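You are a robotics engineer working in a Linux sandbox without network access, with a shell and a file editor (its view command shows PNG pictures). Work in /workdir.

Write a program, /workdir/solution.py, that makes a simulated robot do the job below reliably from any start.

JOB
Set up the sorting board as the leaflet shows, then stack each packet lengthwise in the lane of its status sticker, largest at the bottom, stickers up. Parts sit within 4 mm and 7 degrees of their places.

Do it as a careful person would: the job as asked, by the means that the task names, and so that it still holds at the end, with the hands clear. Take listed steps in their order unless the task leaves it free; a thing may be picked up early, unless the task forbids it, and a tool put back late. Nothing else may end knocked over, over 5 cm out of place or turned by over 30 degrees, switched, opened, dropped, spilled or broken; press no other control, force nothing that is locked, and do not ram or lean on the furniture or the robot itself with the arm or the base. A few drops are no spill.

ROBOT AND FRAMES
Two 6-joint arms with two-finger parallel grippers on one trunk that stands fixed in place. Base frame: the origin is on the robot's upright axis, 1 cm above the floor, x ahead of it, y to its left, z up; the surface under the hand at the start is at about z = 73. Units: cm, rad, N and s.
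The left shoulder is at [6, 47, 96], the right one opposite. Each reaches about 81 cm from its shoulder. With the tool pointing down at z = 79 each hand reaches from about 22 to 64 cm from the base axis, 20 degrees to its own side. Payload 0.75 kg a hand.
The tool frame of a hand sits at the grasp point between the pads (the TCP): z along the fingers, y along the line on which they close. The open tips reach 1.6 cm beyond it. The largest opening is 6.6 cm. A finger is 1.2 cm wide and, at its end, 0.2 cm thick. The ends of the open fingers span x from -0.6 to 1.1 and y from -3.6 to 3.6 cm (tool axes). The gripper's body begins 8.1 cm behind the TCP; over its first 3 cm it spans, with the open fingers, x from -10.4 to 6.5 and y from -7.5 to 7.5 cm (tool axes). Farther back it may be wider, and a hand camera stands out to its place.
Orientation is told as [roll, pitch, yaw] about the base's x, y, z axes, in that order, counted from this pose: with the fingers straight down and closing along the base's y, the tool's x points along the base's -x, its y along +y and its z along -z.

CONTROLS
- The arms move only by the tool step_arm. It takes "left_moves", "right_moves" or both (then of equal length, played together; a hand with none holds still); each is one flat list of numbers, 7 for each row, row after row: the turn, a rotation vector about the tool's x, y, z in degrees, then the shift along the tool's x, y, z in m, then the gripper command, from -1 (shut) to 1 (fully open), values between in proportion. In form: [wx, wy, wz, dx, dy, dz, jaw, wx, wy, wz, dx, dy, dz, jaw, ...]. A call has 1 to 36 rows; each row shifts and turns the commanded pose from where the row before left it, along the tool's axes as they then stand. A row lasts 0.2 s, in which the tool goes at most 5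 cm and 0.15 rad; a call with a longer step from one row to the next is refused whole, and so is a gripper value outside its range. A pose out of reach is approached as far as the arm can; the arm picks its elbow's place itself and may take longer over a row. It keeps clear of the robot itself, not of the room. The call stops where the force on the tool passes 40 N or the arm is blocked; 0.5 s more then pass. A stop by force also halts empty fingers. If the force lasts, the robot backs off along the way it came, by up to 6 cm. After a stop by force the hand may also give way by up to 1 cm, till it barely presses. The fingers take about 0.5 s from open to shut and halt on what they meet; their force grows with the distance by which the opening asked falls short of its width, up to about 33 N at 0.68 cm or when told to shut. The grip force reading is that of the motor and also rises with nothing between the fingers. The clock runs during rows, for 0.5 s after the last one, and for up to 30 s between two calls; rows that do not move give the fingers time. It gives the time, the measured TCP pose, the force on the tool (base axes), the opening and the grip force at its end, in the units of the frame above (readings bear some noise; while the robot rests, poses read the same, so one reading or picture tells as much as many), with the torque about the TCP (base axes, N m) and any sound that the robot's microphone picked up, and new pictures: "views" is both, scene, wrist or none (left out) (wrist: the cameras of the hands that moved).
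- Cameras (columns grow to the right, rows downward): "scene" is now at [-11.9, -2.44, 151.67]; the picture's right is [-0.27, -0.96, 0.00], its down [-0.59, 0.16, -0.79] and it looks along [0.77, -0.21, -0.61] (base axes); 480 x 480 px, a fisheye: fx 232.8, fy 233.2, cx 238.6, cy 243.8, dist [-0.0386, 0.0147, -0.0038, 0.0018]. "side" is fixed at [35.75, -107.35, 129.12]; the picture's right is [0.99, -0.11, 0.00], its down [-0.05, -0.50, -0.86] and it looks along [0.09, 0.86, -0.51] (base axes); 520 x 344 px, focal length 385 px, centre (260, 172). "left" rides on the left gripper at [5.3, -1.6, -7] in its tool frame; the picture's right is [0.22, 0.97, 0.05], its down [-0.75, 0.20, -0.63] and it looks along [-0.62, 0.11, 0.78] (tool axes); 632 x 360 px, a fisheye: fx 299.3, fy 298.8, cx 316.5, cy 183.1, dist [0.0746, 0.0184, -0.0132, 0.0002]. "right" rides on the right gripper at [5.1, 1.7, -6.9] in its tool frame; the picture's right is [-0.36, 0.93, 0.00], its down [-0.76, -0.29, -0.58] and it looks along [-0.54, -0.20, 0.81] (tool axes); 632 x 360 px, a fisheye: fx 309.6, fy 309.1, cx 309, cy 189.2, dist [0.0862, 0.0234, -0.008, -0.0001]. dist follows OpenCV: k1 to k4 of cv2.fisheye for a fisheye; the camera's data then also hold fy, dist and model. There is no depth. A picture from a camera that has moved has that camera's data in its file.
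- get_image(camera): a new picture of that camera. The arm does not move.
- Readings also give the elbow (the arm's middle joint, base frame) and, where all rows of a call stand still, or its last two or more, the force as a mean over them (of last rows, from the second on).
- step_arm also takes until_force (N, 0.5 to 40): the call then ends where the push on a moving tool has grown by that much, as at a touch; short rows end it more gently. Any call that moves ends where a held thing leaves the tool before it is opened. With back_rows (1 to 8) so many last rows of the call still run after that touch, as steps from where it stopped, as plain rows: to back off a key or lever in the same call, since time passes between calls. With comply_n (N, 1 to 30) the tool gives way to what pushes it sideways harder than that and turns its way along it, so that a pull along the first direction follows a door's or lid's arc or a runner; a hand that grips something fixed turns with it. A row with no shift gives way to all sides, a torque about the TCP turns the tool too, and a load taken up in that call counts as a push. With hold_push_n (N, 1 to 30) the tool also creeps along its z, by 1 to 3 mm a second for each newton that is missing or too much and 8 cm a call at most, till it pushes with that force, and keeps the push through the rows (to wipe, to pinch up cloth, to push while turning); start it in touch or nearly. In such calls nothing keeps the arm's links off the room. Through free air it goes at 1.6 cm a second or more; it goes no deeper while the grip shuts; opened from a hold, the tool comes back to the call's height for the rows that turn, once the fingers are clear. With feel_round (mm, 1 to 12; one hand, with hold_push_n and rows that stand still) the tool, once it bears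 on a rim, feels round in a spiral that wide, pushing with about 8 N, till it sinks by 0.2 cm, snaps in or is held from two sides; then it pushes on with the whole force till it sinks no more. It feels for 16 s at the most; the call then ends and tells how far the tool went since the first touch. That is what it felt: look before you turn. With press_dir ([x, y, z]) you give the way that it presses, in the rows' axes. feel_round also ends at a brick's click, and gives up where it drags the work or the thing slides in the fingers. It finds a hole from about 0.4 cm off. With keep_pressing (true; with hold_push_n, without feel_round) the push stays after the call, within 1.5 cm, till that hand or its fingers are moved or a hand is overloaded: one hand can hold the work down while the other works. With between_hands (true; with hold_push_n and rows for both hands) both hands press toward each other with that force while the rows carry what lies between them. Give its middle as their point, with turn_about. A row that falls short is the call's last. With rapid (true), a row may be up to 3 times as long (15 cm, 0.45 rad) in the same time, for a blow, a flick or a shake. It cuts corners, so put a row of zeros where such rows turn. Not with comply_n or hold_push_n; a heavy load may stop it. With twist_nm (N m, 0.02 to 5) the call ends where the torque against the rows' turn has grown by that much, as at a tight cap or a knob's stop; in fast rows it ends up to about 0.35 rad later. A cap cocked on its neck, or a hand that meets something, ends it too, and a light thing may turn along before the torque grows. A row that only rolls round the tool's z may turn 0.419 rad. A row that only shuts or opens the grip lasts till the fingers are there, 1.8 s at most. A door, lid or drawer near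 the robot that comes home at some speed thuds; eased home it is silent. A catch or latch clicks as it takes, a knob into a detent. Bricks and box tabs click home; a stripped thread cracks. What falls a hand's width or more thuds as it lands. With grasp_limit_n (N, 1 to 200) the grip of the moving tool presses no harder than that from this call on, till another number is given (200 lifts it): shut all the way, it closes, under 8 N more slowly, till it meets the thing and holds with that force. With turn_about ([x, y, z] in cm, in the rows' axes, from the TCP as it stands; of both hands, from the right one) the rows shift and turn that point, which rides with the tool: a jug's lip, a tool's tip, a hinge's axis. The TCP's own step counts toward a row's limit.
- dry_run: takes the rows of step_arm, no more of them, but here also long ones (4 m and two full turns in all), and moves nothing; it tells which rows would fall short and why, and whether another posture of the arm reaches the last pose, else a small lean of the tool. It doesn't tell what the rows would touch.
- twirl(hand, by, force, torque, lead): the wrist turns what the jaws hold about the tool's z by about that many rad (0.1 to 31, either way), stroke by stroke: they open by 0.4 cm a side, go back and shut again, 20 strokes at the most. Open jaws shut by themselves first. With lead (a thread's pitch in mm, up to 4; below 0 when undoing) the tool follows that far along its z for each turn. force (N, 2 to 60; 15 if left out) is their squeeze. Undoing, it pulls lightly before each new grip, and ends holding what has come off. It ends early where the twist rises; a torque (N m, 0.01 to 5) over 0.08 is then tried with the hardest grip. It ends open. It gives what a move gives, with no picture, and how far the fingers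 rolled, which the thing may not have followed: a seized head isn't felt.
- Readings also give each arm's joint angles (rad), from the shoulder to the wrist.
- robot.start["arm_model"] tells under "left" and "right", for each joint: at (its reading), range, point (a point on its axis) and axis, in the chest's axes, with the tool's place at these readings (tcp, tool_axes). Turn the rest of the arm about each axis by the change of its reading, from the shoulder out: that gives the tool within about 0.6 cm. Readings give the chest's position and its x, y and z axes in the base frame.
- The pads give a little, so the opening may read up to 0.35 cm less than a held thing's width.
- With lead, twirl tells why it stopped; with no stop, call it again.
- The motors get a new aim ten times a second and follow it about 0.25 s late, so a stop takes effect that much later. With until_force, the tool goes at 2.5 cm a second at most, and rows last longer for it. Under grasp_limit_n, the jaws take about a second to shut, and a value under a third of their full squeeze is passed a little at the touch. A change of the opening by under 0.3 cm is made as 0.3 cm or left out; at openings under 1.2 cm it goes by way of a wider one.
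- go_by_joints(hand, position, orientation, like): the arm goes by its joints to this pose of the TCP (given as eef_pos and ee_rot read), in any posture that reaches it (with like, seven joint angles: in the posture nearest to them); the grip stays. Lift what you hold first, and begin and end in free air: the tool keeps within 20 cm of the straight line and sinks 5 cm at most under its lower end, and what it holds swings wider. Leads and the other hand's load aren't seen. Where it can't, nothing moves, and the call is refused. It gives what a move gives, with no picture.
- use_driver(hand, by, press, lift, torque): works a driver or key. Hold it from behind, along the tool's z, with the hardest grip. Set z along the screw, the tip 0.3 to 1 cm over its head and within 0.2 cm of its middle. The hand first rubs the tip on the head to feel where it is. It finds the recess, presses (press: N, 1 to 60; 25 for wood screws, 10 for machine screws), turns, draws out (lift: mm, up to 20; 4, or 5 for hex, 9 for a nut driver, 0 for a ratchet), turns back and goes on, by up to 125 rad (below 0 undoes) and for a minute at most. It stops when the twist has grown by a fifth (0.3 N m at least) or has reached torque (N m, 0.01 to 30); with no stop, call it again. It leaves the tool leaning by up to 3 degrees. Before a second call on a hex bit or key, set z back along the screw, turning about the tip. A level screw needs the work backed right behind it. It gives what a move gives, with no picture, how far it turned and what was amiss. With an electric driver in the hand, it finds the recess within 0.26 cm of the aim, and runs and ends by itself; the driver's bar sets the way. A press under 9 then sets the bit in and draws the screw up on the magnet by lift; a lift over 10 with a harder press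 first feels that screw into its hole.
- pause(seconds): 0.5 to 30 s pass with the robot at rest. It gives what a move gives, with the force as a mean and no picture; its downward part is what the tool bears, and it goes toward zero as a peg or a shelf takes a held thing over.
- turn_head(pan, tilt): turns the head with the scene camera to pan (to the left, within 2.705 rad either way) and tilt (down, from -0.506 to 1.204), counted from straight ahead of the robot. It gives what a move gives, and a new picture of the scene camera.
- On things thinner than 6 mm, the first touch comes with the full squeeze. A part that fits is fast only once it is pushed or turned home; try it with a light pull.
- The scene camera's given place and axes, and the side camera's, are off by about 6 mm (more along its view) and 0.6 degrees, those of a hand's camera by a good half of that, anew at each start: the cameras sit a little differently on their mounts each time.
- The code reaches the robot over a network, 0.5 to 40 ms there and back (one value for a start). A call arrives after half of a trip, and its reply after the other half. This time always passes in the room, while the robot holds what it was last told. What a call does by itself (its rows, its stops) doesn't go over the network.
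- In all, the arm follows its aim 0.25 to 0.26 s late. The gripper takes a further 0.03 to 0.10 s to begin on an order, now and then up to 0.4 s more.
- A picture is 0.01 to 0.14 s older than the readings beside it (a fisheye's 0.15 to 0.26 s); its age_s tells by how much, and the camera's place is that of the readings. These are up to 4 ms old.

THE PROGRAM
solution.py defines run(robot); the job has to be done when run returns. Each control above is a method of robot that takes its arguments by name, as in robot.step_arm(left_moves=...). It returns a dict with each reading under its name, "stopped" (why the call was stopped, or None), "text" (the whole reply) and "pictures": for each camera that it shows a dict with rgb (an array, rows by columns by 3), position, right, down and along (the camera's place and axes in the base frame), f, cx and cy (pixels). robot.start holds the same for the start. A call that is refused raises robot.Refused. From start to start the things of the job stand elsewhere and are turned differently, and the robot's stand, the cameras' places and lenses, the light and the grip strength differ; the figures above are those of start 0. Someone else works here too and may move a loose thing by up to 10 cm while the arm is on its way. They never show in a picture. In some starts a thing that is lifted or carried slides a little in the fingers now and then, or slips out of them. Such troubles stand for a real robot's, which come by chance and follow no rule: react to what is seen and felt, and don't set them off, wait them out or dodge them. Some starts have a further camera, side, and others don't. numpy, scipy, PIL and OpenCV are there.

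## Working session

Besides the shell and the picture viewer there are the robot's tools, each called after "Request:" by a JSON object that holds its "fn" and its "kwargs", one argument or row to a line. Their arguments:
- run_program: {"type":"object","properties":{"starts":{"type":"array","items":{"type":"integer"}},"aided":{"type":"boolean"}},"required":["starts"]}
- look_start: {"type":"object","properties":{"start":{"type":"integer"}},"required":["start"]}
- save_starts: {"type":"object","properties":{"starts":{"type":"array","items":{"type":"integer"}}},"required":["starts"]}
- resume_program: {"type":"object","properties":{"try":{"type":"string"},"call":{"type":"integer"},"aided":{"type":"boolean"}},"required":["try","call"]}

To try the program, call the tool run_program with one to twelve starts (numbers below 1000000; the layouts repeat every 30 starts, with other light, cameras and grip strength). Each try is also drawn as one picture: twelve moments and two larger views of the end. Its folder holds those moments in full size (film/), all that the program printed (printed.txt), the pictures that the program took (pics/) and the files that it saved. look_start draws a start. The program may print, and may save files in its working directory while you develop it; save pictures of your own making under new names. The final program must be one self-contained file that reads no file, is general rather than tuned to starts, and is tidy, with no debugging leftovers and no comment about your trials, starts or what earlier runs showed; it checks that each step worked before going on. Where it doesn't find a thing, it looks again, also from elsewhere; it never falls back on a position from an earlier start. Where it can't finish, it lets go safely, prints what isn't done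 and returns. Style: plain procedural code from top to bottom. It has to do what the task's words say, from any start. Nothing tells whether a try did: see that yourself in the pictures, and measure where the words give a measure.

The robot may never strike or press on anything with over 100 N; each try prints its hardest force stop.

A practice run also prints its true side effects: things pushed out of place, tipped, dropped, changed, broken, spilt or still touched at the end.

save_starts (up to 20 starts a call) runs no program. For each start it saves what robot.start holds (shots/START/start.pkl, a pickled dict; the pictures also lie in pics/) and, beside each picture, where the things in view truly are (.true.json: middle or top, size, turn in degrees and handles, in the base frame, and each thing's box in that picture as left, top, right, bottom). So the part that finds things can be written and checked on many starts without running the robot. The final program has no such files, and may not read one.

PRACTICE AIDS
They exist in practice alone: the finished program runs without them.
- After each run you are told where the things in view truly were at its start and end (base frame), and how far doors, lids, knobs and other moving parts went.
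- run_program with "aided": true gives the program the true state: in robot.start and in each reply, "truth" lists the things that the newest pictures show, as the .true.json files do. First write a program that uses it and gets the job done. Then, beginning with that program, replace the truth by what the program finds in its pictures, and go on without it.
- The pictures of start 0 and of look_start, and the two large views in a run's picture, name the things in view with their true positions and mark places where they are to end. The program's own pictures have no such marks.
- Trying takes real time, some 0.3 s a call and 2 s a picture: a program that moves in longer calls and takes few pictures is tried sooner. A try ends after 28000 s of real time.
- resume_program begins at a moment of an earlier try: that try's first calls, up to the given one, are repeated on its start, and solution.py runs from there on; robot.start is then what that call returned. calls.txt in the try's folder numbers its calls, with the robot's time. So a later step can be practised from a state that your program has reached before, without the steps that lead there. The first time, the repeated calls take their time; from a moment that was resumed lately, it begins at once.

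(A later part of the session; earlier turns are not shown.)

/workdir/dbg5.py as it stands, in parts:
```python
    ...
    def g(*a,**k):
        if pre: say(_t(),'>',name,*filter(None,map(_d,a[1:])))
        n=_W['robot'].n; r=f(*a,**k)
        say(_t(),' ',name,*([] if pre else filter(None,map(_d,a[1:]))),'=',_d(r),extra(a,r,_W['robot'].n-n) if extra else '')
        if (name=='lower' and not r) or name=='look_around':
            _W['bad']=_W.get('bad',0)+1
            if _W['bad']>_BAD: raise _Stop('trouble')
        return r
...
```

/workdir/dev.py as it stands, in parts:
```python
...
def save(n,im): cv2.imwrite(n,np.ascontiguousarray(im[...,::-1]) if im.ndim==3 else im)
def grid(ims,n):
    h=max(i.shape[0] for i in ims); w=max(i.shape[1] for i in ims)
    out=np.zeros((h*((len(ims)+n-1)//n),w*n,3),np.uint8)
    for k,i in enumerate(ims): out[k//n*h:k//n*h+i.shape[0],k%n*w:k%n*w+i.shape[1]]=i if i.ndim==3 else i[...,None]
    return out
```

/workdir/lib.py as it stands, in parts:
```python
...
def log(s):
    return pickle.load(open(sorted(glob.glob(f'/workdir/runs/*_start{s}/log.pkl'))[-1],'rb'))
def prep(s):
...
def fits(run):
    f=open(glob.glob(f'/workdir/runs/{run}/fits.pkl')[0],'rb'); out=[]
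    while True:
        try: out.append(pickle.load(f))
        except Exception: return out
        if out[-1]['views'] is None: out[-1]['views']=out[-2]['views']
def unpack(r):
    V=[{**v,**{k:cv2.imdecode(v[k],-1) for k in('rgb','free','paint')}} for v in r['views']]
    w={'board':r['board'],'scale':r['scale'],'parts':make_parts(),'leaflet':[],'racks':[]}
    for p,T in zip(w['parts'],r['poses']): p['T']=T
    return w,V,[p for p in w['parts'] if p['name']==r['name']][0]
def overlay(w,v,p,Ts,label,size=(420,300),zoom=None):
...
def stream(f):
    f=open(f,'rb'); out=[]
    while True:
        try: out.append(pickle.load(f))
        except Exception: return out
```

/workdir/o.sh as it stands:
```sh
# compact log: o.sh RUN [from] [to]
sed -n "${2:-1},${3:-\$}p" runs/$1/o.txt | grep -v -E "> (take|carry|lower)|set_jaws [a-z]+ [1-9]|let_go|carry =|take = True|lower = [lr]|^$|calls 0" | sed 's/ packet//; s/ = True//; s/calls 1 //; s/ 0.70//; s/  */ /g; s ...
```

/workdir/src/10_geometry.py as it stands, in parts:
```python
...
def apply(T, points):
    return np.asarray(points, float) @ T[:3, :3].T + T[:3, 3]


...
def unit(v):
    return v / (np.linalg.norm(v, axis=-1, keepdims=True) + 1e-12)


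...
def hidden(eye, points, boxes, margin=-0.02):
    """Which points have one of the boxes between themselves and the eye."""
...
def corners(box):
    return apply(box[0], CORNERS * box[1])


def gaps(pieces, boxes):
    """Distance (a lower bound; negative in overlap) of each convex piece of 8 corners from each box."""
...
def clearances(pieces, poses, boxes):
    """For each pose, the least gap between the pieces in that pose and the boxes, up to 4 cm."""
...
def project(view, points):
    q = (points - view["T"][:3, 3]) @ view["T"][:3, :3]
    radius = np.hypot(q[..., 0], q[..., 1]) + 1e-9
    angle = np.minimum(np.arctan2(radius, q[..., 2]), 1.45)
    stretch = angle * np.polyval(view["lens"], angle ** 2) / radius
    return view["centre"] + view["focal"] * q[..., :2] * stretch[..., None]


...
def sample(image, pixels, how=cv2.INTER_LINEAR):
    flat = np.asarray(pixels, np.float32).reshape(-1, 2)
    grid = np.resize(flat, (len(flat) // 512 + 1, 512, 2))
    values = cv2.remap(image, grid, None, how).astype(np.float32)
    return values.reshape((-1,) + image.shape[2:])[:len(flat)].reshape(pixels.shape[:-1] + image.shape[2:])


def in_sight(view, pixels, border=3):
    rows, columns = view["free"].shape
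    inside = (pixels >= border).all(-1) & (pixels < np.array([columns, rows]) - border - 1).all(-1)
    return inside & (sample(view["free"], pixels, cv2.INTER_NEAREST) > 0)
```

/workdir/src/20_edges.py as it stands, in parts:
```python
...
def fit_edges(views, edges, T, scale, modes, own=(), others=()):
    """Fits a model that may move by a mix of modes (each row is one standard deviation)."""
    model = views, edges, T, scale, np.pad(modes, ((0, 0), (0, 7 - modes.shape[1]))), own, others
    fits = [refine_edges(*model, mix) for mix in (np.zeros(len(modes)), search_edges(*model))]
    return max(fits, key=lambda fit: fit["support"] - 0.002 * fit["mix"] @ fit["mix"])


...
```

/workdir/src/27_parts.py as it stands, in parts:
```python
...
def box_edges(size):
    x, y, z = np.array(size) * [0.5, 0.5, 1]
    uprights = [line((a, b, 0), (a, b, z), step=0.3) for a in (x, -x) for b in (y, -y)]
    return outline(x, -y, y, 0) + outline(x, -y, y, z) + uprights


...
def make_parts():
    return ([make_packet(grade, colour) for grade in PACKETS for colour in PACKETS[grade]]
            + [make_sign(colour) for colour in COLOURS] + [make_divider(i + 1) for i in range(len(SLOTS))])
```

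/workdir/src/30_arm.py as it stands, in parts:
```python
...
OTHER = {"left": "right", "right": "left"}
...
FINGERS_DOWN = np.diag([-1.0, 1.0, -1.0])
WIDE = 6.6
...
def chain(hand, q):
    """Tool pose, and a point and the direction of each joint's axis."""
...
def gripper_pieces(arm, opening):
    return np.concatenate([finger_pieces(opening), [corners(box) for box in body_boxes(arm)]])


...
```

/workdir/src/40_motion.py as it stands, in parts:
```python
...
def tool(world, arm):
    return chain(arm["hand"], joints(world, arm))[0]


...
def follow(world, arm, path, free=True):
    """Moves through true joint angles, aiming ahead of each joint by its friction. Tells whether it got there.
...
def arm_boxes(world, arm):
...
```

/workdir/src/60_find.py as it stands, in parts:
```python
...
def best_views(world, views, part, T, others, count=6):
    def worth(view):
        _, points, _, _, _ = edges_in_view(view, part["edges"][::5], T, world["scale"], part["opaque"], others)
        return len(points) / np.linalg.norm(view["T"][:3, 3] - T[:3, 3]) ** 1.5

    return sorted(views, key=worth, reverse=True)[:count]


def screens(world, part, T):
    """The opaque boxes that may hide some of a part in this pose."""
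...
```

```bash
cd /workdir && sh o.sh 016_start33 1 90; echo ...; grep -n PLAN runs/016_start33/o.txt | cut -c1-190; ls runs/016_start33 | head -50
```

```text
105 stock True k 1.020 [61.52 -2.85 74.01] -1.7 ('yellow', 'blue', 'green', 'red') missing []
105 PLAN divider 2 move(r[l15 tip[0. 0. 3.1] r0 c0.0] -> r[l15 tip[0. 0. 3.1] r0 c0.1] at [60.9 -23.2 74. ] yaw -92 last True c0.1)
107 fit0 divider 2 v1 sup 0.85 paint 0.85 n 192 mm [-0.9 -1.7 0.4] deg [-0. -0.3 0.2]
107 confirm divider 2 seat mm [-232.1 104.1 -7. ] deg 88.9
108 glide right mm [1.1 -1.2 0.8] deg 0.7 F [0. 0. 3.]
109 fit1 divider 2 v1 sup 0.79 paint 0.85 n 184 mm [0.4 -0.6 0.2] deg [0. 0.1 -0. ]
109 confirm divider 2 seat mm [-231.7 103.6 -6.8] deg 88.9
110 glide right mm [0.1 0.4 0.3] deg 0.2 F [1. 1. 3.]
111 set_jaws right 0 open 0.22 N 26.3
112 glide right 1.20 mm [-0.1 -0.3 -1.2] deg 0.3 F [2. 2. -6.]
116 go_to_see left divider 2 
118 fit2 divider 2 v2 sup 0.56 paint 0.85 n 286 mm [2.2 -0.2 -5.7] deg [0.6 0.6 0.1]
119 glide right mm [-0.9 0.7 -3.2] deg 0.6 F [12. 7. -4.]
121 fit3 divider 2 v2 sup 0.56 paint 0.85 n 297 mm [-0.1 -0. -0.4] deg [-0.1 0.2 -0.1]
122 glide right mm [-0.5 -0.1 -0.7] deg 0.2 F [1. 1. 2.]
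123 glide right 0.35 mm [-1.5 -0.8 -1.9] deg 0.4 F [-0. 0. 1.]
124 glide right 0.35 False mm [2.1 -0.8 2.4] deg 0.4 F [-8. -4. 3.]
126 fit4 divider 2 v2 sup 0.52 paint 0.85 n 300 mm [0.1 0.1 -0.3] deg [-0.2 0.6 0.1]
128 glide right 1.20 mm [0.3 1.7 1.7] deg 0.2 F [4. 2. -4.]
131 fit5 divider 2 v2 sup 0.62 paint 0.85 n 419 mm [1.8 0.3 1. ] deg [0.2 -0.1 -0.1]
131 confirm divider 2 seat mm [1.8 0.3 1. ] deg 0.2
131 PLAN divider 4 move(r[l38 tip[0. 0. 3.1] r0 c0.3] -> r[l38 tip[0. 0. 3.1] r0 c0.2] at [61.2 -13. 74. ] yaw -92 last True c0.5)
135 fit6 divider 4 v1 sup 0.76 paint 0.85 n 108 mm [-1.8 0.4 -0.2] deg [-0.1 -0.3 -0.1]
135 confirm divider 4 seat mm [-168. 187.2 -8.7] deg 88.3
136 glide right mm [-1.7 -1. -0.1] deg 0.3 F [2. 2. 3.]
137 settle right mm [-0.3 0.4 0.8] deg 0.5 F [-9. -9. 3.]
138 fit7 divider 4 v1 sup 0.54 paint 0.85 n 159 mm [0.3 3.8 -0. ] deg [0.2 -0.5 -0.3]
138 confirm divider 4 seat mm [-168. 190.9 -8.7] deg 88.6
139 glide right mm [0.2 -0.4 -0.4] deg 0.4 F [-5. -7. 3.]
140 set_jaws right 0 open 0.22 N 25.6
141 glide right 1.20 mm [-1.9 -0.3 -3.6] deg 0.5 F [0. 1. -6.]
144 go_to_see left divider 4 
146 fit8 divider 4 v2 sup 0.44 paint 0.85 n 265 mm [-1.5 0.2 -1. ] deg [1.4 1.9 0. ]
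146 lower = None 
147 glide right 1.20 mm [-0.1 2.2 -1.1] deg 0.5 F [3. 3. -6.]
147 plan_carry right True = move(r[l39 tip[-0.1 0. 3.2] r0 c0.0] -> r[l39 tip[-0.1 0. 3.2] r0 c0.0] at [46. 3. 73.1] yaw 0 last False c2.9) 
150 STOPPED stopped in row 12 (left hand): the force on the tool passed its limit at 40 N (the readings are from after the stop); the commanded pose i
150 go_to_see left divider 4 = False 
151 fit9 divider 4 v1 sup 0.55 paint 0.85 n 110 mm [-0.9 -0.8 -6.2] deg [-1.1 2.6 -0.8]
152 glide right mm [5.4 1.5 16. ] deg 1.4 F [1. -0. 6.]
155 settle right = False calls 3 mm [3.4 0.8 12.7] deg 1.3 F [3. -1. 8.]
155 lower = None 
156 glide right 1.20 mm [-4. 0.2 -2.6] deg 0.7 F [1. 1. -7.]
156 plan_carry right False = move(r[l40 tip[-0.1 0. 3.8] r0 c0.0] -> r[l40 tip[-0.1 0. 3.8] r0 c0.0] at [46. 3. 73.1] yaw 0 last False c3.0) 
160 go_to_see left divider 4 
162 fit10 divider 4 v2 sup 0.35 paint 0.85 n 300 mm [-0.1 1.6 0.4] deg [1.3 0.4 0.3]
163 glide right mm [-3.3 1.9 0.7] deg 0.7 F [-8. -8. 3.]
164 settle right mm [-0.6 0.2 0.4] deg 0.5 F [-3. -2. 1.]
166 fit11 divider 4 v2 sup 0.28 paint 0.85 n 320 mm [-0.3 0.4 0.7] deg [-1.8 -0.2 -0.9]
166 fit12 divider 4 v2 sup 0.37 paint 0.85 n 311 mm [2. 3.2 -6.7] deg [3.8 -1.9 1.7]
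167 glide right mm [-1.5 1.1 0.4] deg 0.3 F [-8. -8. 2.]
168 settle right mm [-0.2 0.5 0.9] deg 0.3 F [2. 2. -2.]
170 glide right 1.20 mm [-0.9 0.2 0.9] deg 0.3 F [0. 1. -5.]
173 fit13 divider 4 v2 sup 0.54 paint 0.85 n 325 mm [3.2 1.1 0.9] deg [-0.2 -0.3 -1.2]
173 confirm divider 4 seat mm [-153.7 157.3 -7.8] deg 89.5
173 PLAN divider 4 move(r[l38 tip[0. 0. 3.1] r0 c0.2] -> r[l38 tip[0. 0. 3.1] r0 c0.2] at [61.2 -13. 74. ] yaw -92 last True c0.4)
177 fit14 divider 4 v1 sup 0.80 paint 0.85 n 117 mm [0.3 6.6 0.2] deg [0.1 0. 0. ]
177 confirm divider 4 seat mm [-153.6 163.9 -7.6] deg 89.5
178 glide right mm [-2.2 1.1 0.7] deg 0.4 F [-7. -8. 3.]
179 settle right mm [0.2 -0.5 0.3] deg 0.2 F [-6. -6. 2.]
180 fit15 divider 4 v1 sup 0.60 paint 0.85 n 153 mm [0.7 -0.7 -0.7] deg [-0.2 -0.4 -0.4]
...
3: 276.0 #105 PLAN divider 2 move(r[l15 tip[0.  0.  3.1] r0 c0.0] -> r[l15 tip[0.  0.  3.1] r0 c0.1] at [ 60.9 -23.2  74. ] yaw -92 last True c0.1)
37: 343.0 #131 PLAN divider 4 move(r[l38 tip[0.  0.  3.1] r0 c0.3] -> r[l38 tip[0.  0.  3.1] r0 c0.2] at [ 61.2 -13.   74. ] yaw -92 last True c0.5)
84: 434.1 #173 PLAN divider 4 move(r[l38 tip[0.  0.  3.1] r0 c0.2] -> r[l38 tip[0.  0.  3.1] r0 c0.2] at [ 61.2 -13.   74. ] yaw -92 last True c0.4)
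118: 486.1 #203 PLAN divider 3 move(l[l-30 tip[0.  2.  3.1] r0 c0.3] -> l[l-30 tip[0.  2.  3.1] r0 c0.5] at [61.8  7.4 74. ] yaw 88 last True c0.7)
152: 544.0 #233 PLAN divider 1 move(r[l-52 tip[0.  4.  3.1] r0 c0.6] -> r[l-52 tip[0.  4.  3.1] r0 c0.8] at [61.5 -2.8 74. ] yaw 88 last True c1.4)
186: 595.6 #260 PLAN red sign move(l[l-22 tip[0.  0.  3.9] r22 c3.1] -> l[l-22 tip[0.  0.  3.9] r0 c3.1] at [51.6  2.5 74. ] yaw -2 last False c6.8)
188: 595.6 #260 PLAN yellow sign move(l[l-15 tip[0.  1.7 4.4] r22 c4.1] -> l[l-15 tip[0.  1.7 4.4] r0 c0.3] at [51.9 12.7 74. ] yaw -2 last True c4.4)
190: 595.6 #260 PLAN green sign move(r[l22 tip[0.  0.  3.9] r-15 c1.9] -> r[l22 tip[0.  0.  3.9] r0 c0.2] at [51.3 -7.7 74. ] yaw -2 last True c2.0)
224: 653.2 #292 PLAN red sign move(l[l-22 tip[0.  0.  3.9] r22 c3.1] -> l[l-22 tip[0.  0.  3.9] r0 c3.1] at [51.6  2.5 74. ] yaw -2 last False c7.2)
226: 653.2 #292 PLAN yellow sign move(l[l-15 tip[0.  1.7 4.4] r22 c4.1] -> l[l-15 tip[0.  1.7 4.4] r0 c0.3] at [51.9 12.7 74. ] yaw -2 last True c4.4)
228: 653.2 #292 PLAN blue sign move(r[l-30 tip[0.  0.6 3.9] r-15 c2.0] -> r[l-30 tip[0.  0.6 3.9] r0 c0.8] at [51.6  2.5 74. ] yaw 178 last True c2.7)
262: 708.0 #324 PLAN red sign move(l[l-15 tip[0.  0.  3.9] r22 c3.1] -> l[l-15 tip[0.  0.  3.9] r0 c3.1] at [51.9 12.7 74. ] yaw -2 last False c20.5)
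264: 708.0 #324 PLAN yellow sign move(l[l-15 tip[0.  1.7 4.4] r22 c4.1] -> l[l-15 tip[0.  1.7 4.4] r0 c0.3] at [51.9 12.7 74. ] yaw -2 last True c4.4)
298: 768.2 #358 PLAN red sign None
301: 768.2 #358 PLAN red sign None
303: 768.2 #358 PLAN red sign None
305: 768.2 #358 PLAN red sign None
307: 768.2 #358 PLAN red sign None
309: 768.2 #358 PLAN red sign None
calls.txt
ck_276.00.pkl
ck_343.00.pkl
ck_434.10.pkl
ck_486.10.pkl
ck_544.00.pkl
ck_595.60.pkl
ck_653.20.pkl
ck_708.00.pkl
ck_768.20.pkl
ck_786.50.pkl
film
film.png
fits.pkl
follow.pkl
o.txt
pics
printed.txt
solution.py
```

View /workdir/start0/pics/000_scene.png

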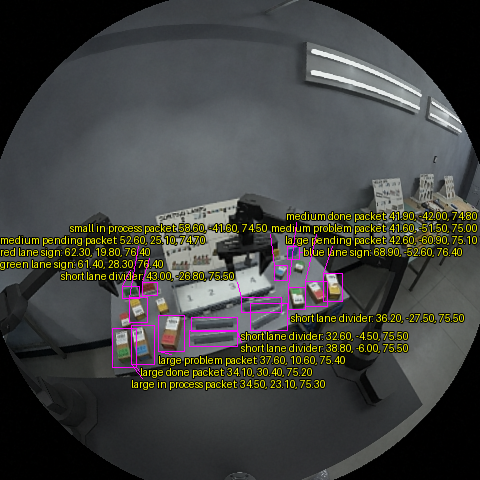

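```bash
cd /workdir && cat > m40.py <<'E'
from lib import *
F=stream('runs/016_start33/follow.pkl'); w=pickle.load(open('runs/016_start33/ck_343.00.pkl','rb'))
Q={}
def setq(h,q):
    T=chain(h,q)[0]; w['reading'][h+'_eef_pos']=T[:3,3]; w['reading'][h+'_ee_rot']=Rotation.from_matrix(T[:3,:3]@FINGERS_DOWN).as_euler('xyz')
for f in F:
    setq(f['hand'],f['q1'])
    if 141<=f['n']<=152:
        a=w['arms'][f['hand']]; o=w['arms'][OTHER[f['hand']]]
        print(f['n'],f['hand'],f['ok'],'tcp',tool(w,a)[:3,3],'z',tool(w,a)[:3,2],'goal',chain(f['hand'],f['path'][-1]+a['offsets'])[0][:3,3],'F',f['F'],f['M'],len(f['path']))
        B=arm_boxes(w,o); P=np.array([chain(f['hand'],q+a['offsets'])[0] for q in f['path']])
        print('   clear arm',clearances(gripper_pieces(a,WIDE),P,B).round(1)[::2],'now',clearances(gripper_pieces(a,WIDE),tool(w,a)[None],B), gaps(np.array([corners(b) for b in arm_boxes(w,a)]),B).min(1))
E
python3 m40.py; sed -n 147,152p runs/016_start33/calls.txt | cut -c1-300; grep STOPPED runs/016_start33/o.txt
```

```text
141 right True tcp [44.762  5.77  83.319] z [ 0.003  0.602 -0.798] goal [44.955  5.804 83.682] F [0.5, 1.1, -6.2] [0.14, -0.13, -0.13] 8
   clear arm [4. 4. 4. 4.] now [4.] [44.196 43.304 53.127 62.173 53.296]
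142 right True tcp [ 60.363 -13.308  84.221] z [ 0.602 -0.021 -0.798] goal [ 60.502 -13.025  84.578] F [-1.9, -1.3, 2.0] [-0.11, 0.11, -0.1] 27
   clear arm [4. 4. 4. 4. 4. 4. 4. 4. 4. 4. 4. 4. 4. 4.] now [4.] [61.292 59.671 61.661 66.48  59.854]
144 left True tcp [57.189  0.539 81.835] z [ 0.253 -0.78  -0.572] goal [57.196  0.553 82.011] F [-10.3, 6.2, 4.0] [0.03, 0.0, -0.07] 37
   clear arm [4.  4.  4.  4.  4.  4.  4.  4.  4.  4.  4.  4.  4.  4.  4.  4.  4.  4.  3.5] now [4.] [ 2.616  4.228 12.669 28.777  8.156]
147 right True tcp [ 60.355 -13.087  88.112] z [ 0.597 -0.018 -0.802] goal [ 60.362 -13.308  88.221] F [3.1, 2.7, -5.5] [0.06, -0.14, 0.09] 6
   clear arm [4. 4. 4.] now [4.] [ 2.948  4.042  4.781 28.427  4.121]
149 right True tcp [45.988  2.246 83.699] z [ 0.021  0.631 -0.775] goal [45.904  2.238 83.743] F [-7.8, -8.0, 2.0] [-0.03, 0.17, 0.1] 48
   clear arm [ 4.   4.   4.   4.   4.   4.   4.   4.   4.   4.   4.   4.   4.   4.   4.   4.   4.   4.   4.   4.   4.   1.4 -0.1 -0.4] now [-0.658] [-2.769 -3.298  2.709 28.093  5.323]
150 left False tcp [50.188  3.394 90.441] z [ 0.128 -0.801 -0.585] goal [31.583 -3.552 86.992] F [-5.7, 3.4, -1.6] [-0.1, 0.16, -0.21] 65
   clear arm [-2.8 -2.3 -1.7 -3.3 -1.7  2.1  4.   4.   4.   4.   4.   3.8  3.2  3.   4.   4.   4.   4.   4.   4.   4.   4.   4.   4.   4.   4.   4.   4.   4.   4.   3.6  3.4  3.3] now [-0.544] [-1.264  2.074  8.505 25.621  6.794]
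152 right True tcp [46.31   2.359 81.191] z [ 0.062  0.658 -0.75 ] goal [45.771  2.213 79.592] F [1.3, -0.5, 6.0] [0.32, 0.21, 0.16] 6
   clear arm [-1.8 -2.7 -3.6] now [-2.817] [ 1.076 -3.117  3.883 20.186  3.676]
147 384.8 s step_arm
148 392.9 s step_arm
149 396.2 s step_arm
150 399.1 s step_arm
151 399.2 s get_image
152 401.4 s step_arm
 396.2 #150 STOPPED stopped in row 12 (left hand): the force on the tool passed its limit at 40 N (the readings are from after the stop); the commanded pose is now the measured one
```

```bash
cd /workdir && cat > m41.py <<'E'
from lib import *
# per packet: offset of each label/sticker/top-box side relative to the whole fit, from close views
R={}
for run in ('016_start30','016_start31','016_start32'):
    for r in fits(run):
        if 'packet' not in r['name'] or r['fit']['score']<0.3: continue
        w,V,p=unpack(r); T=r['fit']['T']; k=w['scale']; W,L,H=p['size']; ot=screens(w,p,T)
        for v in V:
            e=v['T'][:3,3]; top=apply(T,[0,0,H*k]); d=e-top
            if unit(d)[2]<0.75 or np.linalg.norm(d)>32: continue
            a,b=np.meshgrid(np.arange(-3.4,3.4,.04),np.arange(-7.4,7.4,.04),indexing='ij'); P=apply(T,np.stack([a,b,a*0+H-.1],-1)*k)
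            px=project(v,P); im=sample(v['rgb'],px); m=in_sight(v,px)&~hidden(e,P.reshape(-1,3),ot).reshape(a.shape)
            wt=m/np.linalg.norm(d)**2
            s=R.setdefault((p['name'],run),[0,0]); s[0]=s[0]+im*wt[...,None]; s[1]=s[1]+wt
pickle.dump(R,open('tops.pkl','wb'))
E
python3 m41.py; cat > m42.py <<'E'
from lib import *
import sys
R=pickle.load(open('tops.pkl','rb')); P={p['name']:p for p in make_parts()}; ims=[]
for n in sys.argv[1:]:
    n=n+' packet'; p=P[n]
    for run in ('016_start30','016_start31','016_start32'):
        s=R[n,run]; im=(255*(s[0]/(s[1][...,None]+1e-9)/255)**.8).astype(np.uint8)
        E=p['edges']; E=E[(E[:,2]>p['size'][2]-.2)&(E[:,5]==0)]
        for x,y,_ in E[:,:3]: im[int(round((x+3.4)/.04)),int(round((y+7.4)/.04))]=(255,0,255)
        ims.append(im)
save('a',np.vstack([np.hstack(ims[i:i+3]) for i in range(0,len(ims),3)]))
E
cat dev.py | grep -A4 "def save"; python3 m42.py "small blue" "medium yellow" "medium green" "large red" "small red"
```

```text
def save(n,im): cv2.imwrite(n,np.ascontiguousarray(im[...,::-1]) if im.ndim==3 else im)
def grid(ims,n):
    h=max(i.shape[0] for i in ims); w=max(i.shape[1] for i in ims)
    out=np.zeros((h*((len(ims)+n-1)//n),w*n,3),np.uint8)
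    for k,i in enumerate(ims): out[k//n*h:k//n*h+i.shape[0],k%n*w:k%n*w+i.shape[1]]=i if i.ndim==3 else i[...,None]Traceback (most recent call last):
  File "/workdir/m42.py", line 11, in <module>
    save('a',np.vstack([np.hstack(ims[i:i+3]) for i in range(0,len(ims),3)]))
    ~~~~^^^^^^^^^^^^^^^^^^^^^^^^^^^^^^^^^^^^^^^^^^^^^^^^^^^^^^^^^^^^^^^^^^^^^
  File "/workdir/dev.py", line 21, in save
    def save(n,im): cv2.imwrite(n,np.ascontiguousarray(im[...,::-1]) if im.ndim==3 else im)
                    ~~~~~~~~~~~^^^^^^^^^^^^^^^^^^^^^^^^^^^^^^^^^^^^^^^^^^^^^^^^^^^^^^^^^^^^
cv2.error: OpenCV(4.12.0) /io/opencv/modules/imgcodecs/src/loadsave.cpp:1051: error: (-2:Unspecified error) could not find a writer for the specified extension in function 'imwrite_'
```

```bash
cd /workdir && sed -i "s/save('a'/save('v\/a.png'/" m42.py && python3 m42.py "small blue" "medium yellow" "medium green" "large red" "small red"
```

```text
(no output)
```

View /workdir/v/a.png

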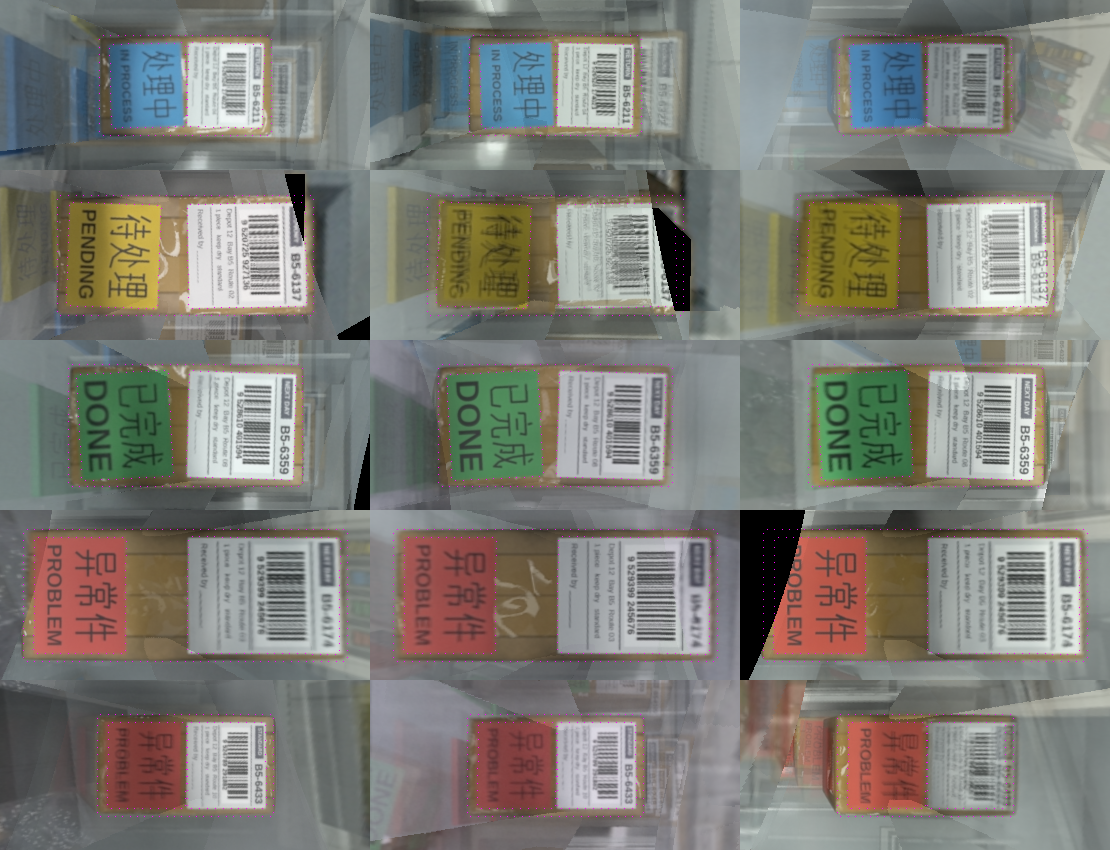

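```bash
cd /workdir && cat m11.py | head -20; cat > m43.py <<'E'
from lib import *
D={}
def one(w,V,p,T):
    k=w['scale']; W,L,H=p['size']; ot=screens(w,p,T); V=best_views(w,V,p,T,ot,8)
    nb=len(np.concatenate(box_edges(p['size']-.13))); E=p['edges']
    f=fit_edges(V,E[:nb],T,k,np.diag([.12,.12,.05,.002,.002,.015]),p['opaque'],ot); T=f['T']
    if f['support']<0.4 or f['count']<250: return
    o=[]
    lab=np.linalg.norm(E[nb:,6:],axis=1)>0.5
    for S in (E[nb:][lab],E[nb:][~lab]):
        c=S[:,:3].mean(0)
        for sel,ax in (((np.abs(S[:,3])>.9)&(S[:,1]<c[1]),1),((np.abs(S[:,3])>.9)&(S[:,1]>c[1]),1),((np.abs(S[:,4])>.9)&(S[:,0]<0),0),((np.abs(S[:,4])>.9)&(S[:,0]>0),0)):
            s=np.arange(-.5,.51,.02); sg=np.sign(S[sel][:,ax].mean()-c[ax]); P=apply(T,(S[sel][:,None,:3]+s[:,None]*np.eye(3)[ax])*k); prof=0; n=1e-9
            for v in V:
                d=v['T'][:3,3]-T[:3,3]; px=project(v,P); m=in_sight(v,px).all(1)&~hidden(v['T'][:3,3],P[:,25],ot); wt=unit(d)[2]**4/np.linalg.norm(d)**2
                prof=prof+np.log(sample(v['rgb'],px)[m]+10).sum(0)*wt; n+=m.sum()*wt
            o.append(prof/n)
    D.setdefault(p['name'],[]).append(o)
for s in (2,4,6,8):
    L,w0,V=prep(s); w=pickle.load(open(f'world{s}.pkl','rb')); w=w['w'] if 'w' in w else w
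    for p,q in zip(w['parts'],make_parts()): p.update({k:v for k,v in q.items() if k not in p or k in('edges','skin','boxes','opaque','rests')})
    for p in w['parts'][:11]: one(w,V,p,p['T'])
for run in ('016_start30','016_start31','016_start32'):
    for r in fits(run):
        if 'packet' in r['name'] and r['fit']['score']>0.3 and len(r['views'])>3:
            w,V,p=unpack(r); one(w,V,p,r['fit']['T'])
pickle.dump(D,open('prof.pkl','wb'))
s=np.arange(-.5,.51,.02)
for n,A in D.items():
    A=np.array(A); g=np.linalg.norm(np.gradient(A,axis=2),axis=3)*(np.abs(s)<.27); pk=s[g.argmax(2)]; pk[g.max(2)<.01]=np.nan
    print('%-22s'%n,len(A),(np.nanmedian(pk,0)*10).round(1),(np.nanstd(pk,0)*10).round(1))
E
python3 m43.py
```

```text
from lib import *
import sys
for s in map(int,sys.argv[1:]):
    L,w,V=prep(s); w['parts']=make_parts(); t0=time.time()
    c=w['board'][:3,3]; ev=gather_evidence(V,(c[0]-36,c[1]-58,table_height(w)),(c[0]+28,c[1]+58,table_height(w)+6.7)); print('start',s,time.time()-t0)
    for p in w['parts']:
        t0=time.time(); f=find_part(w,V,ev,p)
        if f is None: print(p['name'],None); continue
        p['T']=f['T']; print('%-22s'%p['name'],f['T'][:2,3].round(1),'z %.2f yaw %.0f like %.2f sup %.2f paint %.2f n %d  %.1fs'%(f['T'][2,3]-table_height(w),heading(f['T'])/DEG,f['likeness'],f['support'],f['paint'],f['count'],time.time()-t0))
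    pickle.dump(w,open(f'world{s}.pkl','wb'))
    C=ev['cells'][::-1,::-1]; pal=np.array([(255,255,0),(0,100,255),(0,200,0),(255,0,0),(90,90,90),(170,110,40)])
    im=[(C[:,:,i,:6]@pal).astype(np.uint8) for i in (6,9)]+[(np.linalg.norm(C[:,:,i,6:],axis=-1)*255).astype(np.uint8) for i in (0,10)]
    save('v/a.png',cv2.resize(grid(im,2),None,fx=3,fy=3,interpolation=0))
large yellow packet    12 [-0.6  0.4 -1.3  0.6 -0.3 -0.3 -2.5  0.4] [0.5 0.7 1.9 0.8 1.  0.8 1.3 0.9]
large blue packet      11 [ 0.2  1.  -0.4  0.4  0.   1.2 -2.2  2.6] [0.4 0.5 0.8 1.  1.  0.4 0.9 0.8]
large green packet     12 [-0.6  0.3 -0.6  0.8  2.5 -0.6 -2.   2.6] [0.8 0.9 1.3 1.  0.6 0.8 1.9 1.7]
large red packet       11 [-0.3 -0.2 -0.6  0.   0.6 -0.2 -2.6  1.8] [0.6 0.3 1.4 1.2 0.5 0.2 1.5 1. ]
medium yellow packet   12 [-0.6  0.8 -0.6  0.5 -1.  -0.4 -2.2  2.6] [0.4 1.2 2.  1.3 1.3 1.2 0.9 1.5]
medium green packet    11 [-0.4  0.6  0.6  1.4  1.6 -0.2 -2.4  2.6] [0.7 0.7 1.9 1.  0.9 1.4 2.3 1.2]
medium red packet      12 [ 0.   0.2 -1.1  0.1  0.7  0.2 -2.5  1.1] [0.9 0.6 1.7 1.4 1.4 1.  1.9 1.5]
small yellow packet    11 [ 1.   1.8 -0.6  0.4 -1.2  1.6 -2.6  2.6] [0.9 1.  1.  1.5 1.7 0.8 0.2 1.4]
small blue packet      11 [ 0.   0.6 -1.2  0.2  0.4  0.6 -2.2  2.4] [0.5 0.5 0.7 1.3 0.5 0.6 0.5 1.6]
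small green packet     11 [-0.2  0.8 -0.8  0.2  2.2  0.2 -2.   2. ] [0.5 0.9 1.  1.1 0.3 0.5 1.1 1. ]
small red packet       11 [-0.2  1.2 -2.6 -0.6  0.4  0.2 -2.6  1.8] [0.3 0.6 1.1 0.7 1.3 0.3 0.7 1.4]
```

```bash
cd /workdir && cat show.py; for s in 30 31 32; do echo == $s; grep -E "(fit[0-9]+|confirm) (small blue|medium yellow)" runs/016_start$s/o.txt | cut -d'#' -f2 | sed 's/ packet//; s/  */ /g' | cut -c1-110 | tail -n 26 | grep -v "confirm.*\[ *-\?[0-9][0-9]"; done
```

```text
from lib import *
import sys
F=fits(sys.argv[1]); ims=[]
for n in map(int,sys.argv[2:]):
    r=F[n]; w,V,p=unpack(r)
    for v in V: ims.append(overlay(w,v,p,[r['fit']['T']],'%d %s s%.2f p%.2f'%(n,p['name'],r['fit']['support'],r['fit']['paint'])))
save('v/a.png',grid(ims,3))
== 30
618 fit116 medium yellow v1 sup 0.69 paint 0.94 n 172 mm [-1.1 1.5 -0.8] deg [0.1 0. 0.4]
618 confirm medium yellow = True seat mm [-0.9 1.6 -0.8] deg 0.4
675 fit132 small blue v1 sup 0.62 paint 0.75 n 175 mm [ 0.9 -0.6 -0.7] deg [ 0. -0.1 -0.8]
678 fit133 small blue v1 sup 0.58 paint 0.79 n 194 mm [ 0.3 -0.5 0.1] deg [-0.3 -0. 0.1]
683 fit134 small blue v1 sup 0.55 paint 0.79 n 160 mm [ 0.3 -0.9 -0.6] deg [-1.6 0.5 -0.6]
685 fit135 small blue v1 sup 0.57 paint 0.79 n 163 mm [0.2 0.4 0.5] deg [ 0.8 -0.6 0.1]
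690 fit136 small blue v1 sup 0.72 paint 0.76 n 176 mm [-1.7 -0.7 0. ] deg [ 0.1 -0.2 0.2]
690 confirm small blue = True seat mm [-1.8 -0.5 0. ] deg 0.3
723 fit147 small blue v6 sup 0.60 paint 0.79 n 906 mm [-0.8 -0.9 0.2] deg [-0.2 0. 0.6]
723 confirm small blue = True seat mm [-2.8 -1.3 0.2] deg 0.8
723 fit148 medium yellow v6 sup 0.60 paint 0.93 n 515 mm [ 0.2 -0.4 0. ] deg [-0. 0. 0.5]
723 confirm medium yellow = True seat mm [-0.7 1.2 -0.8] deg 0.9
725 fit161 small blue v1 sup 0.57 paint 0.73 n 163 mm [-0.1 0.7 -0.8] deg [ 0. -0.1 -1.8]
725 confirm small blue = True seat mm [-2.7 -0.6 -0.6] deg 1.0
727 fit162 small blue v1 sup 0.60 paint 0.73 n 166 mm [-0.5 -0.2 -1.3] deg [-0. -0. 0.8]
727 confirm small blue = True seat mm [-3.3 -0.8 -2. ] deg 0.4
732 fit163 small blue v1 sup 0.61 paint 0.80 n 164 mm [-0.3 -0.2 2.8] deg [-0.8 0.5 0.1]
734 fit164 small blue v1 sup 0.60 paint 0.80 n 161 mm [ 0.2 -0.4 0.1] deg [-0.9 -0.4 0.2]
741 fit165 small blue v1 sup 0.69 paint 0.73 n 177 mm [ 1. -0.8 -0.7] deg [ 0. 0. -0.3]
741 confirm small blue = True seat mm [ 1. -0.9 -0.7] deg 0.3
753 fit171 small blue v6 sup 0.61 paint 0.78 n 951 mm [ 0.8 -0. -0.4] deg [-0.1 -0. 0.8]
753 confirm small blue = True seat mm [ 1.7 -1. -1. ] deg 0.5
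753 fit172 medium yellow v6 sup 0.58 paint 0.95 n 544 mm [ 0.1 1. -0.6] deg [-0. 0. 0.4]
753 confirm medium yellow = True seat mm [-0.5 2.2 -1.4] deg 1.3
== 31
708 fit142 small blue v1 sup 0.57 paint 0.79 n 161 mm [ 2.3 -0.2 -2.3] deg [-0.4 -0.7 0.2]
710 fit143 small blue v1 sup 0.56 paint 0.79 n 159 mm [-0.2 -0.1 0.2] deg [-0.3 -0. -0.2]
718 fit144 small blue v1 sup 0.57 paint 0.79 n 159 mm [0.3 0.4 0.4] deg [ 1.3 -1. 0.3]
720 fit145 small blue v1 sup 0.53 paint 0.78 n 160 mm [0.1 0.1 0.1] deg [ 0.2 -0.2 0. ]
726 fit146 small blue v1 sup 0.78 paint 0.59 n 114 mm [-1.4 0.9 -1.1] deg [0. 0.2 0. ]
726 confirm small blue = True seat mm [-1.4 0.9 -1.1] deg 0.2
749 fit152 small blue v11 sup 0.60 paint 0.78 n 1108 mm [-1.9 0.1 0.8] deg [-0.1 -0.1 -0.5]
749 confirm small blue = True seat mm [-3.4 0.9 -0.3] deg 0.5
749 fit153 medium yellow v11 sup 0.56 paint 0.86 n 714 mm [-0.3 -0.7 -0.3] deg [-0. -0.1 -0.1]
749 confirm medium yellow = True seat mm [-1.8 -1.7 -1. ] deg 0.2
778 fit172 small blue v1 sup 0.71 paint 0.74 n 159 mm [ 1.2 -0.1 -1.1] deg [0. 0.1 0.3]
778 confirm small blue = True seat mm [-2.1 0.8 -1.4] deg 0.3
781 fit173 small blue v1 sup 0.72 paint 0.74 n 159 mm [ 0.1 -0.2 0.7] deg [0. 0.1 0.3]
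781 confirm small blue = True seat mm [-2. 0.5 -0.7] deg 0.4
786 fit174 small blue v1 sup 0.71 paint 0.74 n 122 mm [-0.6 0.1 0.9] deg [0.9 0.9 0.6]
788 fit175 small blue v1 sup 0.66 paint 0.74 n 123 mm [ 0.1 0. -0. ] deg [ 0.2 -0.1 0. ]
793 fit176 small blue v1 sup 0.71 paint 0.74 n 161 mm [-0.1 0.9 -1.5] deg [ 0. 0.1 -0.4]
793 confirm small blue = True seat mm [-0.1 0.9 -1.5] deg 0.4
816 fit182 small blue v11 sup 0.59 paint 0.76 n 1257 mm [-1.3 -0.1 2.5] deg [ 0.2 -0. 0.8]
816 confirm small blue = True seat mm [-1.4 0.7 1. ] deg 0.5
816 fit183 medium yellow v11 sup 0.59 paint 0.94 n 724 mm [-0.2 -0.4 0.9] deg [-0.5 0.2 1. ]
816 confirm medium yellow = True seat mm [-2. -1.9 -0.2] deg 1.0
901 fit215 small blue v11 sup 0.61 paint 0.76 n 1130 mm [ 0.3 0.3 -0.5] deg [-0.1 -0.1 -0.6]
901 confirm small blue = True seat mm [-1.2 1.1 0.5] deg 0.2
901 fit217 medium yellow v11 sup 0.56 paint 0.94 n 792 mm [-0. 0.1 0.6] deg [-0.4 -0.2 -0.9]
901 confirm medium yellow = True seat mm [-2.1 -1.7 0.4] deg 0.8
== 32
576 fit120 small blue v1 sup 0.70 paint 0.74 n 180 mm [ 0.6 0.4 -1. ] deg [ 0. -0.1 0.4]
576 confirm small blue = True seat mm [ 0.6 0.4 -1. ] deg 0.4
625 fit136 small blue v6 sup 0.62 paint 0.75 n 1007 mm [-0. 0.3 0.4] deg [-0.1 -0.2 -0.2]
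625 confirm small blue = True seat mm [ 0.5 0.7 -0.5] deg 0.4
625 fit137 medium yellow v6 sup 0.61 paint 1.00 n 529 mm [-0.4 0.4 -0.2] deg [-0.1 -0.1 0.4]
625 confirm medium yellow = True seat mm [-2.5 1.2 -1.7] deg 0.3
646 fit155 medium yellow v1 sup 0.73 paint 1.00 n 215 mm [-0.8 -0.5 -0.9] deg [-0. -0.1 -0.3]
646 confirm medium yellow = True seat mm [-3.3 0.7 -2.6] deg 0.6
648 fit156 medium yellow v1 sup 0.62 paint 1.00 n 210 mm [-0.1 0.1 0.5] deg [-0.1 -0. 0. ]
648 confirm medium yellow = True seat mm [-3.5 0.8 -2.2] deg 0.6
653 fit157 medium yellow v1 sup 0.50 paint 1.00 n 188 mm [-1.4 -0.7 -1.1] deg [-0.9 0.1 0.3]
655 fit158 medium yellow v1 sup 0.51 paint 1.00 n 189 mm [ 0.1 -0.3 0. ] deg [-0.6 -0.2 -0. ]
660 fit159 medium yellow v1 sup 0.72 paint 1.00 n 215 mm [ 3.1 0.3 -1.9] deg [-0.1 -0.2 -0.6]
660 confirm medium yellow = True seat mm [ 3. 0.3 -1.9] deg 0.7
662 fit160 medium yellow v1 sup 0.72 paint 1.00 n 196 mm [ 0.1 -0.1 -0.3] deg [-0.1 -0.1 -0. ]
662 confirm medium yellow = True seat mm [ 3.1 0.2 -2.3] deg 0.7
664 fit161 medium yellow v1 sup 0.62 paint 1.00 n 183 mm [-0.1 -0.2 -1.4] deg [-0.1 0.2 -0. ]
664 confirm medium yellow = True seat mm [ 3.1 0. -3.6] deg 0.7
669 fit162 medium yellow v1 sup 0.54 paint 1.00 n 155 mm [ 1.7 -0.3 4.4] deg [-1.1 -0.9 0.2]
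671 fit163 medium yellow v1 sup 0.61 paint 1.00 n 152 mm [-0.1 0.5 0.7] deg [0.8 0.7 0.2]
676 fit164 medium yellow v1 sup 0.73 paint 1.00 n 189 mm [ 0.6 0.2 -1.8] deg [-0.1 -0.2 0.2]
676 confirm medium yellow = True seat mm [ 0.5 0.3 -1.8] deg 0.3
706 fit175 small blue v6 sup 0.61 paint 0.77 n 1283 mm [-0. -0.2 0.5] deg [-0.2 -0. -0.6]
706 confirm small blue = True seat mm [ 0.5 0.5 -0.1] deg 0.6
706 fit176 medium yellow v6 sup 0.53 paint 1.00 n 907 mm [0.9 0.2 1.8] deg [ 0.4 -0.4 0.2]
706 confirm medium yellow = True seat mm [ 1.3 0.4 -0.1] deg 0.8
```

```bash
cd /workdir && grep -n -A26 "#64[0-5] PLAN medium yellow" runs/016_start32/o.txt | cut -d'#' -f2 | sed 's/ packet//; s/  */ /g' | cut -c1-150 | grep -v "calls 0"; python3 - <<'E'
exec(open('lib.py').read())
F=fits('016_start32'); ims=[]
for n in (155,156,158,159):
    r=F[n]; w,V,p=unpack(r)
    for v in V: ims.append(overlay(w,v,p,[r['fit']['T']],'%d %s s%.2f p%.2f'%(n,p['name'],r['fit']['support'],r['fit']['paint']),size=(600,420)))
save('v/a.png',grid(ims,2))
E
```

```text
643 PLAN medium yellow move(r[l7 tip[0. 0. 1.8] r0 c0.2] -> r[l7 tip[0. 0. 1.8] r0 c0.2] at [ 50.7 -11.7 78.2] yaw -90 last True c0.4)
643 > take medium yellow r[l7 tip[0. 0. 1.8] r0 c0.2]
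646 fit155 medium yellow v1 sup 0.73 paint 1.00 n 215 mm [-0.8 -0.5 -0.9] deg [-0. -0.1 -0.3]
646 confirm medium yellow = True seat mm [-3.3 0.7 -2.6] deg 0.6
647 glide right 0.70 = True calls 1 mm [-0.1 -0.6 0.7] deg 0.2 F [2. 2. 3.]
648 fit156 medium yellow v1 sup 0.62 paint 1.00 n 210 mm [-0.1 0.1 0.5] deg [-0.1 -0. 0. ]
648 confirm medium yellow = True seat mm [-3.5 0.8 -2.2] deg 0.6
649 glide right 0.70 = True calls 1 mm [ 0.4 -0.6 -0.5] deg 0.3 F [4. 3. 3.]
650 set_jaws right 0 = True open 4.67 N 9.9
651 glide right 1.20 = True calls 1 mm [-1.6 -0.3 -4.4] deg 0.5 F [-2. -1. -6.]
651 take = True 
651 > carry right move(r[l7 tip[0. 0. 1.8] r0 c0.2] -> r[l7 tip[0. 0. 1.8] r0 c0.2] at [ 50.7 -11.7 78.2] yaw -90 last True c0.4)
652 > lower right move(r[l7 tip[0. 0. 1.8] r0 c0.2] -> r[l7 tip[0. 0. 1.8] r0 c0.2] at [ 50.7 -11.7 78.2] yaw -90 last True c0.4) None False
653 fit157 medium yellow v1 sup 0.50 paint 1.00 n 188 mm [-1.4 -0.7 -1.1] deg [-0.9 0.1 0.3]
654 glide right 0.70 = True calls 1 mm [ 0.4 0.7 -0.4] deg 0.3 F [2. 2. 2.]
655 fit158 medium yellow v1 sup 0.51 paint 1.00 n 189 mm [ 0.1 -0.3 0. ] deg [-0.6 -0.2 -0. ]
656 glide right 0.70 = True calls 1 mm [ 0.5 -0.1 -0.6] deg 0.4 F [2. 3. 3.]
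656 lower = r[l7 tip[-0.1 0.2 1.9] r0 c0.1] 
657 set_jaws right 6.60 = True open 6.58 N 0.0
658 glide right 1.20 = True calls 1 mm [ 0.2 -0.1 0.2] deg 0.1 F [-1. -1. -6.]
659 set_jaws right 6.60 = True open 6.58 N 0.0
659 let_go right 6.60 = None 
660 fit159 medium yellow v1 sup 0.72 paint 1.00 n 215 mm [ 3.1 0.3 -1.9] deg [-0.1 -0.2 -0.6]
```

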